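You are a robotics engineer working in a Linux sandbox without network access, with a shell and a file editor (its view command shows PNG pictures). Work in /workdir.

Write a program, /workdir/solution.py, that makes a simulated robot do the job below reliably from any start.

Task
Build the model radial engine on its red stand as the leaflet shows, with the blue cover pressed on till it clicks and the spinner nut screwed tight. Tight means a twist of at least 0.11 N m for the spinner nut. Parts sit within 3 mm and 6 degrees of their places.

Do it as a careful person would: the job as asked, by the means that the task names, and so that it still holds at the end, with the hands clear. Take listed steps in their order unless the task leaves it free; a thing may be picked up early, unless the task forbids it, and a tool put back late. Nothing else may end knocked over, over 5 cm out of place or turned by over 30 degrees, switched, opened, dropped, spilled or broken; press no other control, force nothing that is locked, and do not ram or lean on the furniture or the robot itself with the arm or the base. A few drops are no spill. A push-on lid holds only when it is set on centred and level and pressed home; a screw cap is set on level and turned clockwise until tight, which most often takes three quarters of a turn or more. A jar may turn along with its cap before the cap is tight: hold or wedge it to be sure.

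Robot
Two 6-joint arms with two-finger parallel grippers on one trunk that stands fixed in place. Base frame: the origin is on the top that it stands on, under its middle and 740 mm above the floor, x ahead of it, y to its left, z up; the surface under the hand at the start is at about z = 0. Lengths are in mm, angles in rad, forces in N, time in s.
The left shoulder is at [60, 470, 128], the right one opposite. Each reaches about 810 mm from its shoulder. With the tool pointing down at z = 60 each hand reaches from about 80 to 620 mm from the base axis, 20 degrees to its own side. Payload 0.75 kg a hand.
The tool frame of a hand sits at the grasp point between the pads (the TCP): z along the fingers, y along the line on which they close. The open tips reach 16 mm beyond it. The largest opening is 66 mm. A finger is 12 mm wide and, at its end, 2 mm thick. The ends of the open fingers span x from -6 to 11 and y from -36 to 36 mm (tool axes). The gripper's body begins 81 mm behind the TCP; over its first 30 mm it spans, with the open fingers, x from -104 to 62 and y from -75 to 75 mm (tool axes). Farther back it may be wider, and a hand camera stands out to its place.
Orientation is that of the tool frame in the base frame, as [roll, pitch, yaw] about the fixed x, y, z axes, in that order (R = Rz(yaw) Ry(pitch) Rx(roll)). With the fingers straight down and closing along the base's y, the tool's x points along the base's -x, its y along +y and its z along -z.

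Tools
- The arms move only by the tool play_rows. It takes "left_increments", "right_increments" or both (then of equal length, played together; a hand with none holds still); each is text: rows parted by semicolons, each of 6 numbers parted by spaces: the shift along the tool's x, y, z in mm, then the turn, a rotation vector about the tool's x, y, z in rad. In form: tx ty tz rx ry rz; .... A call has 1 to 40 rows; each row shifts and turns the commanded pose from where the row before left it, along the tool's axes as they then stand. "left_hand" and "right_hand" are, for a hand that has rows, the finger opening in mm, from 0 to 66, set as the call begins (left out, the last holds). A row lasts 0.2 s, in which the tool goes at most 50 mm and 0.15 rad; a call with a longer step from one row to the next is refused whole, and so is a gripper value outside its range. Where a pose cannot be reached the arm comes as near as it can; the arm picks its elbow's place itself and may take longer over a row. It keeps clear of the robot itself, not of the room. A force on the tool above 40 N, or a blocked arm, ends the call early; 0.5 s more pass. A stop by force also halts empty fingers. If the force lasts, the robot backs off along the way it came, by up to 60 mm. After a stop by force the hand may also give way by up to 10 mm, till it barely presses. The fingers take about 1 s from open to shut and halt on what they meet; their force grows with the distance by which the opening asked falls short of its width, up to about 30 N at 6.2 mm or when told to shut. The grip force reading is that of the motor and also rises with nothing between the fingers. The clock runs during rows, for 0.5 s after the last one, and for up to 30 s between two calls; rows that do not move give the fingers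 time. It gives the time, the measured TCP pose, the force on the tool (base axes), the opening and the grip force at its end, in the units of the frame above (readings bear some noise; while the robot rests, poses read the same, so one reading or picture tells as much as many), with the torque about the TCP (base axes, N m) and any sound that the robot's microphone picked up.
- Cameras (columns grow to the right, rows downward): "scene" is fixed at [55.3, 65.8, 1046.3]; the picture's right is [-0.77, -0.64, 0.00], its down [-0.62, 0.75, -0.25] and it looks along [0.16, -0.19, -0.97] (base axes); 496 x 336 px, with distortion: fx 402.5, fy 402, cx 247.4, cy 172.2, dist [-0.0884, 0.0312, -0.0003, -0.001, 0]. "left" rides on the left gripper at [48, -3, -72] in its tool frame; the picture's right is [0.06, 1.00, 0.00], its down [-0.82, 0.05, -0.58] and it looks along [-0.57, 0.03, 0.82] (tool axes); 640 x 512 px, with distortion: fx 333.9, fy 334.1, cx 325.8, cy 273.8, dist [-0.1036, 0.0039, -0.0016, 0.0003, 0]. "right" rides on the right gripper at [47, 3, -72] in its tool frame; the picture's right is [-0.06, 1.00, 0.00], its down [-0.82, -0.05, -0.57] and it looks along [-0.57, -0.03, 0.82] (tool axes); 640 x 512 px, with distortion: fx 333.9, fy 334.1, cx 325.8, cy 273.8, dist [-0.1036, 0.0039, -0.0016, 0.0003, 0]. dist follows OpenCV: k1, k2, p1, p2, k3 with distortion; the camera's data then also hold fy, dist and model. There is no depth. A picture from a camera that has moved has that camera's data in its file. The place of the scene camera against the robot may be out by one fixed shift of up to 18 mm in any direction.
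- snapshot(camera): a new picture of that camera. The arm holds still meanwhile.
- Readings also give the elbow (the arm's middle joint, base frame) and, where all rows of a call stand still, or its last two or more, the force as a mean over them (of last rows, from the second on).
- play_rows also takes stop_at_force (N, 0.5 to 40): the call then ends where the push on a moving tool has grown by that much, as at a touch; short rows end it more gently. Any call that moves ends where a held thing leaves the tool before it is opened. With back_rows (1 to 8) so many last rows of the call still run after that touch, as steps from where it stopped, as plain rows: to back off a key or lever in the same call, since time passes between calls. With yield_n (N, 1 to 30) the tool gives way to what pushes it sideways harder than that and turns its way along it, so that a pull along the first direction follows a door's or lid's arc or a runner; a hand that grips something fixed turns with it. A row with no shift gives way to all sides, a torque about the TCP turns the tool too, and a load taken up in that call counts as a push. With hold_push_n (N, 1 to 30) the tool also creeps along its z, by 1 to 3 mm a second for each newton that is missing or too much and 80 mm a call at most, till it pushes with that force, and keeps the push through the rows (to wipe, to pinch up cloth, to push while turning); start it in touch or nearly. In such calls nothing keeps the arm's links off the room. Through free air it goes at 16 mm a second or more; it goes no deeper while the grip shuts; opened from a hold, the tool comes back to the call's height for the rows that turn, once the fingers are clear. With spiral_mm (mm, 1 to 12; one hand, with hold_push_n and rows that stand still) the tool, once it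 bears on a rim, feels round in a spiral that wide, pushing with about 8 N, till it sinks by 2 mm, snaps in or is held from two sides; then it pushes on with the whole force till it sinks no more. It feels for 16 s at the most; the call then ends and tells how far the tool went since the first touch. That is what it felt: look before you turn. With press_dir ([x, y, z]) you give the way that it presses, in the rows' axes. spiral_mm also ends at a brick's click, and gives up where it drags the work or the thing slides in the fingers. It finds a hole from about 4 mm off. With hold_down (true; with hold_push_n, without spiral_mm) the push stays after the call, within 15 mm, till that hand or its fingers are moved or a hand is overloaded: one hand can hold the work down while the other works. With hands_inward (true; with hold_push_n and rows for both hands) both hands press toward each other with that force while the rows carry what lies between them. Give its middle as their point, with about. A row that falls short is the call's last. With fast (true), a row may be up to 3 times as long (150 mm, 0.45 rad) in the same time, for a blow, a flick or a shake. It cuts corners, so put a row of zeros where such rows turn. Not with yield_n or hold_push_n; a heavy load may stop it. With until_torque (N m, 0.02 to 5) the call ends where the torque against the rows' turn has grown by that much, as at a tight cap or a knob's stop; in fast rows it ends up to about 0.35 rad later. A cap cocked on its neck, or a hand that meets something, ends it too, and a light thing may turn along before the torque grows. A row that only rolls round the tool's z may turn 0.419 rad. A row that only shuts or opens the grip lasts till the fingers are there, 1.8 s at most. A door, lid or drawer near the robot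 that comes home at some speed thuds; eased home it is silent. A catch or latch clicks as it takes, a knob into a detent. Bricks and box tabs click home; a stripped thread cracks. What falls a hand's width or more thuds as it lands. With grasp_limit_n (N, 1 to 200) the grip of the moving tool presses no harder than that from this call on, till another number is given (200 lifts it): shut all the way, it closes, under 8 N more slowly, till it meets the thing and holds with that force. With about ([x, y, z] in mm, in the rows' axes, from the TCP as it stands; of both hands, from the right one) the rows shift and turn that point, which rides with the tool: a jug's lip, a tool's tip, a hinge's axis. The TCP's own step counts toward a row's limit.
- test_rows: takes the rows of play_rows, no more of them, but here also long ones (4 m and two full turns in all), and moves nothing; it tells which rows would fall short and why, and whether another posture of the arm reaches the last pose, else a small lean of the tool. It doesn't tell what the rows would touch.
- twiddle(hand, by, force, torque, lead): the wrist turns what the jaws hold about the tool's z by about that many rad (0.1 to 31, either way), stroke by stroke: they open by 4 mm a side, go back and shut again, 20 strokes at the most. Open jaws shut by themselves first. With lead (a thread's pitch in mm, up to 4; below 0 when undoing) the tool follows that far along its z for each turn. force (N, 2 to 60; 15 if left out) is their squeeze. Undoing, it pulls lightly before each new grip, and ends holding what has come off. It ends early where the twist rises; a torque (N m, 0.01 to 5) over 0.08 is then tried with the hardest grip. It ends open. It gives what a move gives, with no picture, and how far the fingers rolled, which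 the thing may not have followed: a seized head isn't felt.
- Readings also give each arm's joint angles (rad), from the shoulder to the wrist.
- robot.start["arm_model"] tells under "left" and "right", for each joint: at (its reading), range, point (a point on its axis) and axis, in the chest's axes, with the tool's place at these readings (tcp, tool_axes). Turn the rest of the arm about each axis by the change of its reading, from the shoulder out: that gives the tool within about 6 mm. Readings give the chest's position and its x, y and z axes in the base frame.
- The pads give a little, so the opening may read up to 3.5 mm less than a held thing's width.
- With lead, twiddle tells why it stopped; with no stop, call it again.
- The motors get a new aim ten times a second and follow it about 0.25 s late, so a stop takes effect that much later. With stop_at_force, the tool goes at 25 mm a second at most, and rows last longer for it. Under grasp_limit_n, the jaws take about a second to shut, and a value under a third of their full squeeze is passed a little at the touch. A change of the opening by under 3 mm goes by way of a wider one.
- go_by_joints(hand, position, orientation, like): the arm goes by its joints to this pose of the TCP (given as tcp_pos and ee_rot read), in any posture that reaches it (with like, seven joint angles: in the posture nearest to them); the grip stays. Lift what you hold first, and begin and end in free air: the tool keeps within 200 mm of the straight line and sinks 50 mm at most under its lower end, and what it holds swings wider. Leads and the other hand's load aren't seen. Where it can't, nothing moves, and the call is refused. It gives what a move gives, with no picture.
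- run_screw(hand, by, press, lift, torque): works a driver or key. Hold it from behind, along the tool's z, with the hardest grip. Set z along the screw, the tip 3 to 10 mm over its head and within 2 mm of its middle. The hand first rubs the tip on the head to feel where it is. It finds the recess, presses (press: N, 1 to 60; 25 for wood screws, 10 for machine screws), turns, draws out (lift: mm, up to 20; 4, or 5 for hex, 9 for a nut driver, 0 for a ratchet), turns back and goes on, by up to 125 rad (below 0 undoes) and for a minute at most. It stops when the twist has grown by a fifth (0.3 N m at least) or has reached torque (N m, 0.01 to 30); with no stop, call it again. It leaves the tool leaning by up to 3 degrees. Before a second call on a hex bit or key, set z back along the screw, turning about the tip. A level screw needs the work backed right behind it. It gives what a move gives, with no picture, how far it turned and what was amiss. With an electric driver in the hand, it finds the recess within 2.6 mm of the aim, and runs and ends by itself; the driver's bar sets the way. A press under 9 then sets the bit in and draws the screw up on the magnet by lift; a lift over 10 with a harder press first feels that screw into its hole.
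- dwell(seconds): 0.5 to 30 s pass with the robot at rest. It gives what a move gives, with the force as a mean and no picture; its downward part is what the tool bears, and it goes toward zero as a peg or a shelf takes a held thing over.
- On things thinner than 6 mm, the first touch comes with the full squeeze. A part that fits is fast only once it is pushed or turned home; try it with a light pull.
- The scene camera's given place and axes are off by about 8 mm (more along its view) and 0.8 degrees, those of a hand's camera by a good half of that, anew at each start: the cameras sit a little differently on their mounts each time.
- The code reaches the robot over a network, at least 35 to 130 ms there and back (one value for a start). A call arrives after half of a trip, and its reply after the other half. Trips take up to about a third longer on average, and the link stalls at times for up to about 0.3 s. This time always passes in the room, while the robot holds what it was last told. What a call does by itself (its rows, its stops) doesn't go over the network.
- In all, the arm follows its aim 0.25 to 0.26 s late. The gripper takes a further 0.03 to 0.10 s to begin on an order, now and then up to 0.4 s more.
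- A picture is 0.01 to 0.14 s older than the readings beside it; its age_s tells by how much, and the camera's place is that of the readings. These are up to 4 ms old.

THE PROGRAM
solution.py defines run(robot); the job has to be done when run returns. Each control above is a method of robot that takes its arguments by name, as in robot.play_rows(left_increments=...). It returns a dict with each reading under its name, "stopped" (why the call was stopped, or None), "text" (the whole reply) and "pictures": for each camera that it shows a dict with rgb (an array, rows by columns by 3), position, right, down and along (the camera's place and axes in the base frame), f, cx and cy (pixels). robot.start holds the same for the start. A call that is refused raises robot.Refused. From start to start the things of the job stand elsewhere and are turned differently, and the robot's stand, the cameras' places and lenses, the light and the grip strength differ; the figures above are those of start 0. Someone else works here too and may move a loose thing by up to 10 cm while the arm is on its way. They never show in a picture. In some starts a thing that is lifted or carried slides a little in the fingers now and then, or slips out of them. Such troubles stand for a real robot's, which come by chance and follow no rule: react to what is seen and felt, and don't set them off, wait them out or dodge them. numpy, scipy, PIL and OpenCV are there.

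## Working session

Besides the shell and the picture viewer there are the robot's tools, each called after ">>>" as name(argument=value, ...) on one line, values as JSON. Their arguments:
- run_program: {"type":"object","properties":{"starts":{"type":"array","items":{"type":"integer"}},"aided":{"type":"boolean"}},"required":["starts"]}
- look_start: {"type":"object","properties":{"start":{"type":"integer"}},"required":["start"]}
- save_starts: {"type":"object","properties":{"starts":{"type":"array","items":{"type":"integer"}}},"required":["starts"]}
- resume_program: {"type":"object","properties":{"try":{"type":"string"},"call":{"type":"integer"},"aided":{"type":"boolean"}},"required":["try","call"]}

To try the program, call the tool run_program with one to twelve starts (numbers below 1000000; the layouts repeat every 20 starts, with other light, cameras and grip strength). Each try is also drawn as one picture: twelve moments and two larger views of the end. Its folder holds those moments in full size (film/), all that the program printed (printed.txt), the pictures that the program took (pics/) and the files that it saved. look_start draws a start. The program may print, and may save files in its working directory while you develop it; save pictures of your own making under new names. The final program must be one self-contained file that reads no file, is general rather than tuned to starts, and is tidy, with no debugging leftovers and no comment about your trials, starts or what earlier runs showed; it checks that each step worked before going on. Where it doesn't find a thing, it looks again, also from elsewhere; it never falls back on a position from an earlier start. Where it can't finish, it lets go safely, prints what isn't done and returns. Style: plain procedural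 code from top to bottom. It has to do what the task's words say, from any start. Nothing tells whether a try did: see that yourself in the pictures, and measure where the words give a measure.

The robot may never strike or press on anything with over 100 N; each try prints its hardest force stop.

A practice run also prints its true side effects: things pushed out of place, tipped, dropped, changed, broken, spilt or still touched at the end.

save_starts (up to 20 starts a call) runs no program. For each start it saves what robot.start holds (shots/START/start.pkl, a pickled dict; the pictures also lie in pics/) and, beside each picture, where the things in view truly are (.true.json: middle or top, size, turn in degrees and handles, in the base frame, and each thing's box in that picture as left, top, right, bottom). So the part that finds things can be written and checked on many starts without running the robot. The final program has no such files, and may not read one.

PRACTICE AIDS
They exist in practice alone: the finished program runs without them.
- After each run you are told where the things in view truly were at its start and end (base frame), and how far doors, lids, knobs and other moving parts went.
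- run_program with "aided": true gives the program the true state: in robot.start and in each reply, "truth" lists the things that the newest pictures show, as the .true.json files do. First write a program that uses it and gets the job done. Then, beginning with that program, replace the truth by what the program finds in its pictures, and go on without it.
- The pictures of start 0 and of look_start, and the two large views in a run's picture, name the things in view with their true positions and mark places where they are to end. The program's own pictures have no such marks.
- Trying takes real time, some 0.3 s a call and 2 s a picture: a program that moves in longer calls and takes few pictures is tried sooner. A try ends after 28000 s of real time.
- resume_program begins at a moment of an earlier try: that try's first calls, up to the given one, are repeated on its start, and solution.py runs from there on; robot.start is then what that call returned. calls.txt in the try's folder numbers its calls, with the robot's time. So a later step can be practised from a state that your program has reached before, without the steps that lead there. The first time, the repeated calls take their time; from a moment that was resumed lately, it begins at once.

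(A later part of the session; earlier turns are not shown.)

```bash
cd /workdir; wc -l src/*.py; cat build.sh; ls runs | tail -30
```

```text
   153 src/10_math.py
   183 src/15_shapes.py
   214 src/20_motion.py
   108 src/25_world.py
   182 src/30_camera.py
   102 src/40_fit.py
   216 src/50_find.py
   190 src/55_survey.py
   195 src/60_plan.py
   296 src/70_handle.py
   147 src/75_nut.py
    35 src/80_start.py
    27 src/90_run.py
    78 src/dbg.py
  2126 total
#!/bin/bash
# build.sh main.py ... -> debug build with those files; build.sh final -> clean build
cd /workdir/src
if [ "$1" = final ]; then cat [0-9]*.py | grep -v '# DBG' > ../solution.py
else cat [0-9]*.py dbg.py "$@" > ../solution.py; fi
python3 -m py_compile ../solution.py && wc -l ../solution.py
017_start48
017_start60
018_start43
019_start43
020_start43
021_start43
022_start43
023_start43
024_start100
024_start101
024_start102
024_start103
024_start104
024_start105
024_start106
024_start107
024_start108
024_start109
025_start110
025_start111
025_start112
025_start113
025_start114
025_start115
025_start116
025_start117
025_start118
025_start119
025_start120
025_start125
```

```bash
cd /workdir; cat src/10_math.py src/15_shapes.py
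```

```text
from itertools import product
from types import SimpleNamespace as Bag

import cv2
import numpy as np
from scipy.ndimage import map_coordinates
from scipy.optimize import least_squares
from scipy.spatial import ConvexHull
from scipy.spatial.transform import Rotation

DEG = np.pi / 180
UP = np.array([0., 0., 1.])
S = Bag()
RANDOM = np.random.default_rng(0)


class Trouble(Exception):
    """A step did not work out."""


# ---------------------------------------------------------------- poses (4 x 4, mm)

def pose(R=np.eye(3), p=(0, 0, 0)):
    T = np.zeros(np.broadcast_shapes(np.shape(R)[:-2], np.shape(p)[:-1]) + (4, 4))
    T[..., :3, :3], T[..., :3, 3], T[..., 3, 3] = R, p, 1
    return T


def shift(x=0., y=0., z=0.):
    return pose(p=(x, y, z))


def turn(x=0., y=0., z=0.):
    return pose(cv2.Rodrigues(np.array([x, y, z], float))[0])


def inv(T):
    R = np.swapaxes(T[..., :3, :3], -1, -2)
    return pose(R, -(R @ T[..., :3, 3:])[..., 0])


def rotvec(R):
    return Rotation.from_matrix(R[..., :3, :3]).as_rotvec()


def apply(T, X):
    """Points moved by one pose, or a row of points for each of many poses."""
    return np.asarray(X, float) @ np.swapaxes(T[..., :3, :3], -1, -2) + (T[:3, 3] if T.ndim == 2 else T[..., None, :3, 3])


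def nudged(T, d):
    """T shifted by d[:3] and turned about its own origin by d[3:], both in outer axes."""
    return pose(Rotation.from_rotvec(d[..., 3:]).as_matrix() @ T[..., :3, :3], T[..., :3, 3] + d[..., :3])


def difference(A, B):
    """The d with nudged(B, d) = A."""
    return np.concatenate([(A - B)[..., :3, 3], rotvec(A @ inv(B))], -1)


def norm(v):
    return np.linalg.norm(v, axis=-1)


def unit(v):
    return v / np.maximum(norm(v), 1e-9)[..., None]


def wrap(a, period=2 * np.pi):
    return (a + period / 2) % period - period / 2


def heading(T):
    return np.arctan2(T[..., 1, 0], T[..., 0, 0])


def tilt(T):
    return np.arccos(np.clip(T[..., 2, 2], -1, 1))


def circle(radius, z, n=24):
    a = np.arange(n) * 2 * np.pi / n
    return np.c_[radius * np.cos(a), radius * np.sin(a), np.full(n, float(z))]


def upright(yaw=0., lean=0.):
    """Tool pointing down with its camera looking towards yaw; lean > 0 makes the view steeper."""
    return turn(z=yaw) @ turn(y=np.pi + lean)


# ---------------------------------------------------------------- arm kinematics

SHOULDER = np.array([60., 470., 128.])
UPPER, CRANK, FOREARM, TOOL = 300., 59.5, 300., 199.75
LOWEST = np.array([-2.95, -1.7, .42, -2.9, .25, -2.95])
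HIGHEST = np.array([2.95, 1.15, 2.9, 2.9, 2.13, 2.95])


def hinge(angle, i, j):
    R = np.zeros(np.shape(angle) + (3, 3)) + np.eye(3)
    R[..., i, i] = R[..., j, j] = np.cos(angle)
    R[..., j, i], R[..., i, j] = np.sin(angle), -np.sin(angle)
    return R


def forward(arm, q):
    """Tool pose in the base frame for one set of joint angles or for many."""
    q = np.moveaxis(np.asarray(q, float), -1, 0)
    R = hinge(q[0], 0, 1) @ hinge(q[1], 2, 0)
    p = arm.shoulder + R @ [CRANK, 0, UPPER]
    R = R @ hinge(q[2], 2, 0)
    p = p + R[..., 2] * FOREARM
    R = R @ hinge(q[3], 0, 1) @ hinge(q[4], 2, 0) @ hinge(q[5], 0, 1)
    return pose(R, p + R[..., 2] * TOOL)


def inverse(arm, T):
    """Joint angles for tool poses in the base frame; a stretched arm where they are too far."""
    x, y, z = np.moveaxis(T[..., :3, 3] - T[..., :3, 2] * TOOL - arm.shoulder, -1, 0)
    upper, crank = np.hypot(UPPER, CRANK), np.arctan2(CRANK, UPPER)
    bend = np.arccos(np.clip((x * x + y * y + z * z - upper ** 2 - FOREARM ** 2) / (2 * upper * FOREARM), -1, 1))
    waist, elbow = np.arctan2(y, x), bend + crank
    lift = np.arctan2(np.hypot(x, y), z) - crank - np.arctan2(FOREARM * np.sin(bend), upper + FOREARM * np.cos(bend))
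    M = np.swapaxes(hinge(waist, 0, 1) @ hinge(lift + elbow, 2, 0), -1, -2) @ T[..., :3, :3]
    return np.stack([waist, lift, elbow, np.arctan2(M[..., 1, 2], M[..., 0, 2]),
                     np.arccos(np.clip(M[..., 2, 2], -1, 1)), np.arctan2(M[..., 2, 1], -M[..., 2, 0])], -1)


def stretch(q):
    """Horizontal distance from shoulder to wrist, in metres."""
    q = np.asarray(q)
    return (UPPER * np.sin(q[..., 1]) + CRANK * np.cos(q[..., 1])
            + FOREARM * np.sin(q[..., 1] + q[..., 2])) / 1000


def joint_errors(arm, q):
    """What the true joint angles have beyond their readings."""
    return arm.zero + arm.drift + np.multiply.outer(stretch(q) - .45, [0, arm.flex, 0, 0, 0, 0])


def tool_at(arm, q=None):
    """True tool pose in the work frame, whose origin lies under the middle of the stand."""
    q = arm.q if q is None else np.asarray(q)
    return arm.base @ forward(arm, q + joint_errors(arm, q))


def joints_for(arm, T):
    q = inverse(arm, inv(arm.base) @ T)
    return q - joint_errors(arm, q - arm.zero)


def in_range(q):
    return np.all((q >= LOWEST) & (q <= HIGHEST), -1)


# ---------------------------------------------------------------- shapes

SECTOR = 2 * np.pi / 7
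SHAFT_TOP = 135.
FAR = 14.


def solid(corners, triangles, distance, paint, T=np.eye(4)):
    """A piece of a shape: its mesh, wound outwards, its signed distance and its colour."""
    return Bag(corners=apply(T, corners), triangles=np.array(triangles), paint=paint,
               distance=lambda X: distance(apply(inv(T), X)))


def hull(corners, paint, T=np.eye(4)):
    corners = np.array(corners, float)
    convex = ConvexHull(corners)
    planes, triangles = convex.equations, convex.simplices
    a, b, c = corners[triangles.T]
    inwards = np.sum(np.cross(b - a, c - a) * planes[:, :3], 1) < 0
    triangles = np.where(inwards[:, None], triangles[:, ::-1], triangles)
    return solid(corners, triangles, lambda X: (X @ planes[:, :3].T + planes[:, 3]).max(-1), paint, T)


def prism(outline, low, high, paint, T=np.eye(4)):
    return hull([(x, y, z) for x, y, *_ in outline for z in (low, high)], paint, T)


def box(xs, ys, zs, paint, T=np.eye(4)):
    return prism([(x, y) for x in xs for y in ys], *zs, paint, T)


def lathe(profile, paint, T=np.eye(4)):
    """A body turned about z; its profile of (r, z) runs anticlockwise."""
    a = np.array(profile, float)
    b = np.roll(a, -1, 0)
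    n = int(np.clip(12 * np.sqrt(a[:, 0].max()), 16, 80))
    i, j = [m.ravel() for m in np.mgrid[:len(a), :n]]
    quads = np.c_[i * n + j, i * n + (j + 1) % n, (i + 1) % len(a) * n + (j + 1) % n, (i + 1) % len(a) * n + j]

    def distance(X):
        p = np.stack([np.hypot(X[..., 0], X[..., 1]) + 1e-6, X[..., 2]], -1)
        nearest, inside = np.inf, False
        for c, d in zip(a, b - a):
            e = p - c
            if c[0] or d[0]:
                nearest = np.minimum(nearest, norm(e - np.clip(e @ d / (d @ d), 0, 1)[..., None] * d))
            inside = inside ^ (((e[..., 1] >= 0) != (e[..., 1] >= d[1])) & ((e[..., 0] * d[1] - e[..., 1] * d[0]) * d[1] < 0))
        return np.where(inside, -nearest, nearest)

    return solid(np.vstack([circle(r, z, n) for r, z in a]), np.vstack([quads[:, :3], quads[:, [0, 2, 3]]]), distance, paint, T)


def tube(inner, outer, low, high, paint, T=np.eye(4)):
    return lathe([(inner, low), (outer, low), (outer, high), (inner, high)], paint, T)


def rod(a, b, radius, paint):
    d = np.array(b, float) - a
    return tube(0, radius, 0, norm(d), paint, shift(*a) @ turn(z=np.arctan2(d[1], d[0])) @ turn(y=np.arccos(unit(d)[2])))


def spread(weights, count):
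    """count indices, spread evenly over the weights, and how far into its own weight each one lies."""
    total = np.cumsum(weights)
    at = (np.arange(count) + .5) * total[-1] / count
    index = np.searchsorted(total, at)
    return index, (total[index] - at) / weights[index]


def skin_and_edges(piece, density):
    """Points on the faces (point, normal) and on the edges (point, direction, both faces' normals)."""
    a, b, c = piece.corners[piece.triangles.T]
    area = norm(np.cross(b - a, c - a)) / 2
    normals, real = unit(np.cross(b - a, c - a)), np.nonzero(area > 1e-6)[0]
    i, u = spread(area, int(area.sum() * density) + 8)
    u, v = np.sqrt(u)[:, None], (np.arange(len(i)) * .618034 % 1)[:, None]
    skin = np.stack([a[i] + u * ((1 - v) * (b - a)[i] + v * (c - a)[i]), normals[i]], 1)
    owner = {(t[k], t[k - 1]): f for f, t in zip(real, piece.triangles[real].tolist()) for k in range(3)}
    m, n, f, g = np.array([(m, n, f, owner[n, m]) for (m, n), f in owner.items()
                           if m < n and (n, m) in owner and normals[f] @ normals[owner[n, m]] < .9999]).T
    d = piece.corners[n] - piece.corners[m]
    i, u = spread(norm(d), int(norm(d).sum() * np.sqrt(density)) + 8)
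    return skin, np.stack([piece.corners[m[i]] + u[:, None] * d[i], unit(d[i]), normals[f[i]], normals[g[i]]], 1)


def shape(pieces, density=.6, headings=1, **facts):
    """Pieces joined: points on the faces and edges that lie bare, and a grid of signed distances."""
    corners = np.vstack([p.corners for p in pieces])
    low = np.floor(corners.min(0) - FAR)
    field = np.full(np.int32(corners.max(0) + FAR + 2 - low), FAR, np.float32)
    for p in pieces:
        cells = tuple(slice(int(a), int(b)) for a, b in zip(p.corners.min(0) - FAR - low, p.corners.max(0) + FAR + 1 - low))
        field[cells] = np.minimum(field[cells], p.distance(np.moveaxis(np.mgrid[cells], 0, -1) + low))

    skins, edges, paints = [], [], []
    for piece in pieces:
        def bare(X):
            return np.min([p.distance(X) for p in pieces if p is not piece] + [np.ones(len(X))], 0) > .02

        skin, edge = skin_and_edges(piece, density)
        X, _, a, b = np.moveaxis(edge, 1, 0)
        X, aside = X + .1 * unit(a + b), .3 * unit(a - b) * (np.sum(a * b, 1) < .9)[:, None]
        skins.append(skin[bare(skin[:, 0] + .3 * skin[:, 1])])
        edges.append(edge[bare(X + aside) & bare(X - aside)])
        paints += [piece.paint] * len(skins[-1])
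    skin, normals = np.moveaxis(np.vstack(skins), 1, 0)
    return Bag(field=field, low=low, skin=skin, normals=normals, paints=np.array(paints), edges=np.vstack(edges),
               corners=corners[ConvexHull(corners).vertices], radius=norm(corners).max(), middle=(corners.min(0) + corners.max(0)) / 2,
               headings=headings, **facts)


def distance_to(kind, X):
    """Signed distance from points in a shape's own frame to that shape, FAR at the most."""
    return map_coordinates(kind.field, np.moveaxis(X - kind.low, -1, 0), order=1, cval=FAR)


def cylinder_pieces():
    pieces = [box((-28.6, -24.4), (-8, 8), (-9, 8.8), 'steel'), box((-24.6, -17.9), (-5.1, 5.1), (-9, 8.8), 'steel'),
              tube(0, 11.5, -18.1, 10.6, 'black', turn(y=np.pi / 2)), box((10.6, 22.4), (-12.2, 12.2), (-12, 11.6), 'steel')]
    for s in (-1, 1):
        pieces += [box((18.9, 28), (4 * s, 10.5 * s), (5.6, 16), 'black'), rod((-17.7, 3 * s, 13.4), (21, 7.5 * s, 15), .8, 'steel')]
    return pieces


def crankcase_pieces():
    pieces = [lathe([(0, 11), (70, 11), (70, 20), (67, 23), (0, 23)], 'red'), tube(0, 33, 43, 48, 'steel'), tube(0, 20, 23, 43, 'black'),
              prism(circle(24.3 / np.cos(SECTOR / 2), 0, 7), 47, 67, 'steel', turn(z=SECTOR / 2)),
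              tube(0, 5, 66, 106, 'steel'), tube(0, 3, 105, SHAFT_TOP, 'steel')]
    for k in range(7):
        pieces.append(prism([(24, 9), (31.9, 9), (29.8, 14.4), (26.9, 19.3), (22, 13.1)], 47, 67, 'steel', turn(z=k * SECTOR)))
        pieces += [box((30, 32.5), (6 * s, 9.2 * s), (47, 67), 'steel', turn(z=k * SECTOR)) for s in (-1, 1)]
    for k in (.5, 2.5, 4.5, 5.5):
        pieces += [box((43, 63), (-4, 4), (22, 33), 'black', turn(z=k * SECTOR)), box((43, 50), (-4, 4), (22, 44), 'black', turn(z=k * SECTOR))]
    return pieces


def propeller_pieces():
    stations = [(10, 5.6, 4.8, 35), (22, 6.3, 4.3, 35), (36, 9.2, 3.4, 30), (52, 11.6, 2.8, 24), (72, 12.8, 2.3, 19),
                (98, 11.6, 1.8, 14), (115, 8.9, 1.5, 12), (127, 5.5, 1.1, 11), (135, 1, .5, 10)]
    sections = [apply(shift(x, 0, 6) @ turn(x=pitch * DEG) @ turn(y=np.pi / 2), circle(1, 0, 12) * [thick, wide, 0])
                for x, wide, thick, pitch in stations]
    return [tube(3.6, 12.9, 0, 12, 'wood')] + [hull(np.vstack(pair), 'wood', turn(z=a)) for pair in zip(sections, sections[1:]) for a in (0, np.pi)]


def make_kinds():
    """The kit. Round parts have their origin in the middle of their underside."""
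    level, flipped = [np.eye(4)], [turn(x=np.pi)]
    on_side = [turn(z=a * DEG) @ turn(y=np.pi / 2) for a in range(0, 360, 30)]
    rolls = [[turn(z=a) @ turn(x=roll * DEG) for a in (0, np.pi)] for roll in (0, 90, -90, 180)]
    cover = [(5.3, 0), (31.9, 0), (31.9, 6.8), (15.9, 7), (15.9, 18.6), (14.9, 19.6), (5.3, 19.6)]
    housing = [(5.2, 0), (16.7, 0), (16.4, 5), (15.3, 10), (13.05, 14.7), (10.1, 18.4), (5.2, 18.4)]
    nut = [(0, 0), (12.8, 0), (12.8, 10.2), (11.3, 10.2), (10.8, 13), (9.2, 17.5), (5.5, 21.8), (2, 23.7), (0, 24)]
    kinds = Bag(
        fingertips=shape([hull((FINGER[:2].reshape(-1, 3) + [0, 33, 0]) * [1, side, 1], 'black') for side in (-1, 1)], name='fingertips'),
        crankcase=shape(crankcase_pieces(), .4, name='crankcase'),
        exhaust=shape([lathe(circle(5, 0, 20)[:, :2] + [56.5, 5], 'copper')], .3, name='exhaust ring', lies=level, odd_lies=[]),
        cylinder=shape(cylinder_pieces(), name='finned cylinder', headings=12, lies=sum(rolls[:3], []),
                       odd_lies=rolls[3] + [turn(z=a * DEG) @ turn(y=-np.pi / 2) for a in range(0, 360, 30)]),
        cover=shape([lathe(cover, 'blue')], name='blue cover', lies=level, odd_lies=flipped),
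        ignition=shape([tube(16.9, 22.4, 0, 9.5, 'brass')], name='ignition ring', lies=level, odd_lies=[]),
        housing=shape([lathe(housing, 'steel')], name='gear housing', lies=level, odd_lies=flipped + on_side),
        propeller=shape(propeller_pieces(), .3, name='wooden propeller', headings=45, lies=level, odd_lies=[]),
        spacer=shape([lathe([(3.6, 0), (11.45, 0), (11.4, 8), (3.6, 8)], 'black')], name='hub spacer', lies=level, odd_lies=on_side[:6]),
        nut=shape([lathe(nut, 'brass')], name='spinner nut', lies=level, odd_lies=on_side))
    kinds.housing.paints[np.abs(kinds.housing.normals[:, 2]) < .9] = 'shiny'
    return kinds


FINGERTIP, PADS = np.array([3.1, 0, 16]), np.array([3., 0, 10])
FINGER = np.array([[(x, y, z) for x in xs for y in ys] for xs, ys, z in (
    ((-1.9, 8.1), (.2, 1.8), 16), ((-9.3, 13.5), (1.8, 11.4), -9), ((-24, 24), (4, 28), -50), ((-30, 30), (5, 40), -81))], float)


def make_hand():
    """Points on a finger, and on the gripper's body and the wrist, in tool axes."""
    tip, root = hull(FINGER[:2].reshape(-1, 3), ''), hull(FINGER[1:].reshape(-1, 3), '')
    finger = [skin_and_edges(piece, density)[which][:, 0]
              for piece, which, density in ((tip, 0, .1), (tip, 1, .3), (root, 0, .012), (root, 1, .02))]
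    body = [box((-45, 30), (-75, 75), (-111, -81), ''), box((30, 64), (-22, 22), (-110, -68), ''),
            box((-120, -45), (-32, 32), (-145, -92), ''), box((-45, 45), (-40, 40), (-240, -111), '')]
    return np.vstack(finger), np.vstack([points[:, 0] for piece in body for points in skin_and_edges(piece, .004)])
```

```bash
cd /workdir; cat src/20_motion.py src/25_world.py
```

```text
# ---------------------------------------------------------------- moving

OPEN = 66.
STIFFNESS = np.array([43, 265, 227, 10, 37, 10]) * 1e3  # N mm a radian


def call(control, **args):
    reply = getattr(S.robot, control)(**args)
    take_readings(reply)
    return reply


def read_pose(reply, name):
    return pose(Rotation.from_euler('xyz', reply[name + '_ee_rot']).as_matrix(), reply[name + '_tcp_pos'])


def take_readings(reply):
    for arm in S.arms:
        if arm.name + '_tcp_pos' in reply:
            arm.q = inverse(arm, read_pose(reply, arm.name))
            arm.width = reply[arm.name + '_grip_width']
            arm.twist = reply[arm.name + '_ft_torque'][2]
            arm.squeeze = reply[arm.name + '_finger_force']  # DBG
    if any(sound in str(reply.get('heard')) for sound in ('snap', 'click')):
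        S.clicks += 1


def friction_band(arm, q):
    """Reading minus command at which each joint starts to move up (row 0) or down (row 1)."""
    load = stretch(q)
    return arm.band + 1e-3 * np.array([[-2.5, -11 + 30 * load, -3, -3, -3.5, -4],
                                       [2.5, 8 + 62 * load, 17, 3, 3.5, 4]])


def lag_for(arm, q, motion):
    """The lag of joints that move by motion; the middle of the band for those that hardly do."""
    low, high = friction_band(arm, q)
    return (low + high) / 2 - np.clip(motion / 1.2e-3, -1, 1) * (high - low) / 2


def learn_friction(arm, way):
    """After a slow move in free air each joint that went up or down lags by the edge of its band."""
    band, lag = friction_band(arm, arm.q), arm.q - arm.aim
    for row, sign in enumerate((1, -1)):
        surprise = np.clip(lag - band[row], -.008, .008)
        arm.band[row] += .35 * surprise * ((way == sign) | (surprise * sign < 0))
    arm.band += np.outer([-.5, .5], np.maximum(.002 - np.diff(friction_band(arm, arm.q), axis=0)[0], 0))


def as_text(rows):
    return '; '.join(' '.join('%.5f' % v for v in row) for row in rows)


def went_through(arm, reply, aim):
    """Note the command that a move has left. False if the robot cut the move short."""
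    cut = reply['stopped'] or any('out of reach' in key for key in reply)
    arm.aim = arm.q.copy() if cut else aim
    arm.aim_known = arm.aim_known and not cut
    if arm.load and (arm.width < arm.load.gap - 7 or 'left the tool' in str(reply['stopped'])):
        thing, arm.load = arm.load, None
        thing.pose = tool_at(arm) @ thing.in_hand
        lose(thing)
        raise Trouble('the %s slipped out of the fingers' % thing.kind.name)
    return not cut


def play(arm, aims, grip=None, rest=0, **options):
    """Command the joint angles in aims, a row each."""
    if not len(aims):
        aims, rest = [arm.aim], rest - 1
    aims = np.array(list(aims) + [aims[-1]] * rest)
    for first in range(0, len(aims), 40):
        part = aims[first:first + 40]
        T = forward(arm, np.vstack([arm.aim, part]))
        steps = [inv(a) @ b for a, b in zip(T, T[1:])]
        args = {arm.name + '_increments': as_text(np.r_[s[:3, 3], rotvec(s)] for s in steps)}
        if grip is not None and first == 0:
            args[arm.name + '_hand'] = arm.grip = float(np.clip(grip, 0, OPEN))
        if not went_through(arm, call('play_rows', **args, **options), part[-1]):
            return False
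    return True


def steer(arm, aim):
    """In free air: command joint angles absolutely, which is more exact than rows are."""
    aim = np.clip(aim, LOWEST - .08, HIGHEST + .06)
    T = forward(arm, aim)
    like = np.insert(aim * [-arm.side, 1, 1, -arm.side, 1, -arm.side], 2, 0)
    try:
        reply = call('go_by_joints', hand=arm.name, position=T[:3, 3].tolist(), like=like.tolist(),
                     orientation=Rotation.from_matrix(T[:3, :3]).as_euler('xyz').tolist())
    except S.robot.Refused:
        dbg('REFUSED', __import__('sys').exc_info()[1])  # DBG
        return play(arm, between(arm, arm.aim, aim), rest=1)
    arm.aim_known = True
    return went_through(arm, reply, aim)


def between(arm, a, b, step=36., swing=.125):
    """Joint angles from a to b, close enough together to be a row each."""
    for n in range(1, 200):
        path = np.linspace(a, b, n + 1)
        T = forward(arm, path)
        if (norm(np.diff(T[:, :3, 3], axis=0)).max() <= step
                and norm(rotvec(np.swapaxes(T[:-1], 1, 2) @ T[1:])).max() <= swing):
            return list(path[1:])


def follow(arm, path, grip=None, rest=0, **options):
    """Go through joint angles, leading each joint by its friction."""
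    ahead = np.diff(np.vstack([arm.q, path]), axis=0)
    ahead = ahead + np.vstack([ahead[1:], ahead[-1:]])
    aims = []
    for q, motion in zip(path, ahead):
        aims += between(arm, aims[-1] if aims else arm.aim, q - lag_for(arm, q, motion), 49, .148)
    return play(arm, aims, grip, rest, **options)


def glide(arm, T, step=10., grip=None, rest=1, free=True):
    """Move the tool along a straight line, step mm a row."""
    start, before = tool_at(arm), arm.q
    d = difference(T, start)
    n = int(max(norm(d[:3]) / step, norm(d[3:]) / .08)) + 1
    path = [joints_for(arm, nudged(start, d * (i + 1) / n)) for i in range(n)]
    path = np.clip(path, LOWEST - [.08, .08, .12, .08, .1, .08], HIGHEST + .05)
    done = follow(arm, path, grip, rest)
    if done and free and n > 2:
        last = path[-1] - path[-3]
        learn_friction(arm, np.sign(last) * (np.abs(last) > .005) * ((arm.q - before) * np.sign(last) > .005))
    return done


def jacobian(arm, point=(0, 0, 0)):
    """How a point of the tool shifts and turns with each joint."""
    T = tool_at(arm, arm.q + np.vstack([np.zeros(6), 1e-5 * np.eye(6)])) @ shift(*point)
    return np.array([difference(moved, T[0]) for moved in T[1:]]).T * 1e5


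def inch(arm, motion):
    """In free air: move some joints a little, and take the pull off the others so that they stay."""
    before, way = arm.q, np.sign(motion)
    lead, lag = lag_for(arm, before, way), arm.q - arm.aim
    lead = np.where((lag - lead) * way < 0, np.clip(lag, lead - .006, lead + .006), lead)
    done = steer(arm, before + motion - lead)
    if done:
        learn_friction(arm, way * ((arm.q - before) * way > .003))
    return done


def relax(arm):
    """Take the pull off all joints."""
    play(arm, between(arm, arm.aim, arm.q - lag_for(arm, arm.q, 0)), rest=1)


def settle(arm, T, across, along, angle, point=FINGERTIP, tries=4):
    """Bring a point of the tool to where T puts it, with as few of the large joints as will do."""
    scale = np.r_[1, 1, .5, 25, 25, 25]
    for _ in range(tries):
        miss = difference(T @ shift(*point), tool_at(arm) @ shift(*point))
        if norm(miss[:2]) < across and abs(miss[2]) < along and norm(miss[3:]) < angle:
            return
        J = jacobian(arm, point)
        miss[2] *= abs(miss[2]) > .8 * along
        for joints in ([3, 4, 5], [1, 3, 4, 5], [0, 1, 3, 4, 5], [1, 2, 3, 4, 5], range(6)):
            motion = np.zeros(6)
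            motion[joints] = np.linalg.lstsq((J * scale[:, None])[:, joints], miss * scale, rcond=None)[0]
            left = miss - J @ motion
            if norm(left[:2]) < .6 * across and abs(left[2]) < .6 * along and norm(left[3:]) < .8 * angle:
                break
        if not inch(arm, np.clip(motion, -.12, .12) * (np.abs(motion) > .0012)):
            return
    dbg('   unsettled', difference(T @ shift(*point), tool_at(arm) @ shift(*point)) / [1, 1, 1, DEG, DEG, DEG])  # DBG


def line_up(arm, point, target, across):
    """Turn the wrist till the shoulder alone would swing a point of the tool through target.
    The wrist's joints move in small jerks, so each is tried until it lands well and then left alone."""
    for attempt in range(14):
        J = jacobian(arm, point)[:3, [1, 3, 4]]
        wrist = np.linalg.solve(J, target - apply(tool_at(arm), point))[1:]
        off = np.abs(wrist) * norm(J[:2, 1:].T) > across * (1 + attempt / 14)
        if not off.any() and attempt:
            break
        inch(arm, np.r_[0, 0, 0, np.clip(wrist, -.04, .04) * off, 0])
    dbg('   lined up', attempt, wrist * norm(J[:2, 1:].T))  # DBG


def swing(arm, point, depth):
    """Lower a point of the tool, or raise it, by the shoulder alone; the other joints stay stuck."""
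    motion = np.array([0, -depth / jacobian(arm, point)[2, 1], 0, 0, 0, 0])
    start = arm.q - lag_for(arm, arm.q, motion)
    start[1] = (max if depth > 0 else min)(start[1], arm.aim[1])
    return play(arm, between(arm, arm.aim, start + motion, 2.5), rest=2)


def plunge(arm, T, point=(0, 0, 0), step=2.5):
    """A short way down or up to T by the shoulder, while the wrist keeps a point of the tool on its line."""
    joints, motion = [1, 3, 4, 5], np.zeros(6)
    miss = difference(T @ shift(*point), tool_at(arm) @ shift(*point))
    motion[joints] = np.linalg.solve(jacobian(arm, point)[[0, 1, 2, 5]][:, joints], miss[[0, 1, 2, 5]])
    return follow(arm, arm.q + np.outer(np.linspace(0, 1, int(abs(miss[2]) / step) + 2)[1:], np.clip(motion, -.1, .1)), rest=2)


def set_grip(arm, width, rest=3, **options):
    play(arm, [], width, rest, **options)


def bear_down(arm, force, point=(0, 0, 0), rest=2):
    """Press a point of the tool down with about this many newtons, by the shoulder; the other joints only stand firm."""
    torque = jacobian(arm, point)[2] * -force
    aim = arm.q - lag_for(arm, arm.q, np.array([0, .01, 0, 0, 0, 0]) * (force > 0)) + torque / STIFFNESS * [0, 1, 1, 1, 1, 0]
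    return play(arm, np.linspace(arm.aim, aim, 3)[1:], rest=rest)


# ---------------------------------------------------------------- keeping clear

MAT = 11.
BOARD = np.array([[-178., -280.], [102., 280.]])
LEAFLET_FOOT, LEAFLET_SPAN, LEAFLET_LEAN = 118., 225., 26 * DEG
POLE_RADIUS = 48.


def off_board(X):
    """Signed distance from the board's outline."""
    d = np.abs(X[..., :2] - BOARD.mean(0)) - np.diff(BOARD, axis=0)[0] / 2
    return norm(np.maximum(d, 0)) + np.minimum(d.max(-1), 0)


def above_ground(X):
    out, up = off_board(X), X[..., 2] - MAT
    return np.minimum(X[..., 2], np.where((out > 0) & (up > 0), np.hypot(out, up), np.maximum(out, up)))


def off_furniture(X, stand):
    """Distance from the leaflet behind the board, the robot's pole and the arms' bases."""
    x, y, z = np.moveaxis(X, -1, 0)
    leaflet = np.maximum((LEAFLET_FOOT - x) * np.cos(LEAFLET_LEAN) + z * np.sin(LEAFLET_LEAN), np.abs(y) - LEAFLET_SPAN)
    pole = np.hypot(x + stand[0], y + stand[1]) - POLE_RADIUS + np.clip(z - 50, 0, 12)
    r = np.hypot(x + stand[0] - SHOULDER[0], np.abs(y + stand[1]) - SHOULDER[1])
    return np.minimum.reduce([leaflet, pole, np.maximum(r - 102, z - 20), np.maximum(r - 62, z - 175)])


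def off_things(X, but=()):
    """Distance from points to the nearest thing that isn't in a hand."""
    d = np.full(X.shape[:-1], FAR)
    for thing in S.things:
        if thing.pose is not None and not thing.held and not any(thing is other for other in but):
            near = norm(X - thing.pose[:3, 3]) < thing.kind.radius + FAR
            if near.any():
                d[near] = np.minimum(d[near], distance_to(thing.kind, apply(inv(thing.pose), X[near])))
    return d


def on_stand(thing):
    return norm(thing.pose[:2, 3] - S.engine.pose[:2, 3]) < STAND_RADIUS


def fingers(width):
    one = S.finger + [0, width / 2, 0]
    return np.vstack([one, one * [1, -1, 1]])


def clearance(arm, T, width, load=None, but=()):
    """Least distance of the hand and its load from everything, for each tool pose in T. The ground counts as nearer, for its pegs."""
    points = [fingers(width), S.body]
    if load:
        points.append(apply(load.in_hand, load.kind.skin[::len(load.kind.skin) // 300 + 1]))
    X = apply(T, np.vstack(points))
    height = above_ground(X)
    return np.minimum.reduce([height, 3 + height / 4, off_furniture(X, arm.stand), off_things(X, but)]).min(-1)


def within_reach(arm, T, q):
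    """Whether the arm is neither stretched, nor folded against itself, nor far over on the other's side."""
    return (in_range(q) & (q[..., 2] > .6) & (q[..., 2] + .2 * q[..., 4] < 2.85) & (np.abs(q[..., 5]) < 2.75)
            & ((T[..., 1, 3] + arm.stand[1]) * arm.side > -190))


def free_way(arm, a, b, width, care):
    """Whether the hand stays clear between two postures; near them it may be as close to things as it is there."""
    T = tool_at(arm, [a] + between(arm, a, b, 12, .1))
    ends = clearance(arm, T[[0, -1]], width, arm.load)
    moved = np.r_[0, np.cumsum(norm(np.diff(apply(T, [(0, 0, 16), (-80, 0, -90)]), axis=0)).max(1))]
    margin = np.minimum(12 * care, np.minimum(ends[0] + .2 * care * moved, ends[1] + .2 * care * (moved[-1] - moved)) - 1.5)
    return all(np.all(clearance(arm, T[k::4], width, arm.load) >= margin[k::4]) for k in range(min(4, len(T))))


def outlets(arm, q, width, care):
    """A posture, and the roomy ones that it leads to by raising the arm, drawing it in or swinging it aside."""
    steps = np.array([(0, -.05, 0), (0, -.11, 0), (0, -.2, 0), (0, -.35, 0), (0, -.25, .2), (0, -.5, .35), (0, -.75, .5),
                      (0, -.1, -.25), (.15, -.15, 0), (-.15, -.15, 0)])
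    return [q] + [p for p in q + np.c_[steps, 0 * steps] if np.all(p[1:3] > LOWEST[1:3]) and p[2] < HIGHEST[2]
                  and clearance(arm, tool_at(arm, p), width, arm.load) > 10 * care and free_way(arm, q, p, width, care)]


def route(arm, goal, width):
    """Postures on a free way to goal; None if there is none."""
    if free_way(arm, arm.q, goal, width, 1):
        return [arm.q, goal]
    for care in (1, .4):
        ways = [[arm.q, a, b, goal] for b, a in product(outlets(arm, goal, width, care), outlets(arm, arm.q, width, care))]
        for way in sorted(ways, key=lambda way: norm(np.diff(way, axis=0)[:, :3]).sum()):
            if free_way(arm, way[1], way[2], width, care):
                return way
    return None


def travel(arm, goal, grip=None):
    """Go through free air to the joint angles of goal."""
    for _ in range(3):
        if not arm.aim_known:
            inch(arm, np.zeros(6))
        stops = route(arm, goal, arm.width if grip is None else max(grip, arm.width))
        if stops is None:
            raise Trouble('no free way for the %s hand' % arm.name)
        pace = (22., .1) if arm.load else (36., .125)
        path = [q for a, b in zip(stops, stops[1:]) if np.any(a != b) for q in between(arm, a, b, *pace)]
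        if follow(arm, path or [goal], grip, 1):
            return
    raise Trouble('the %s arm was stopped on its way' % arm.name)
```

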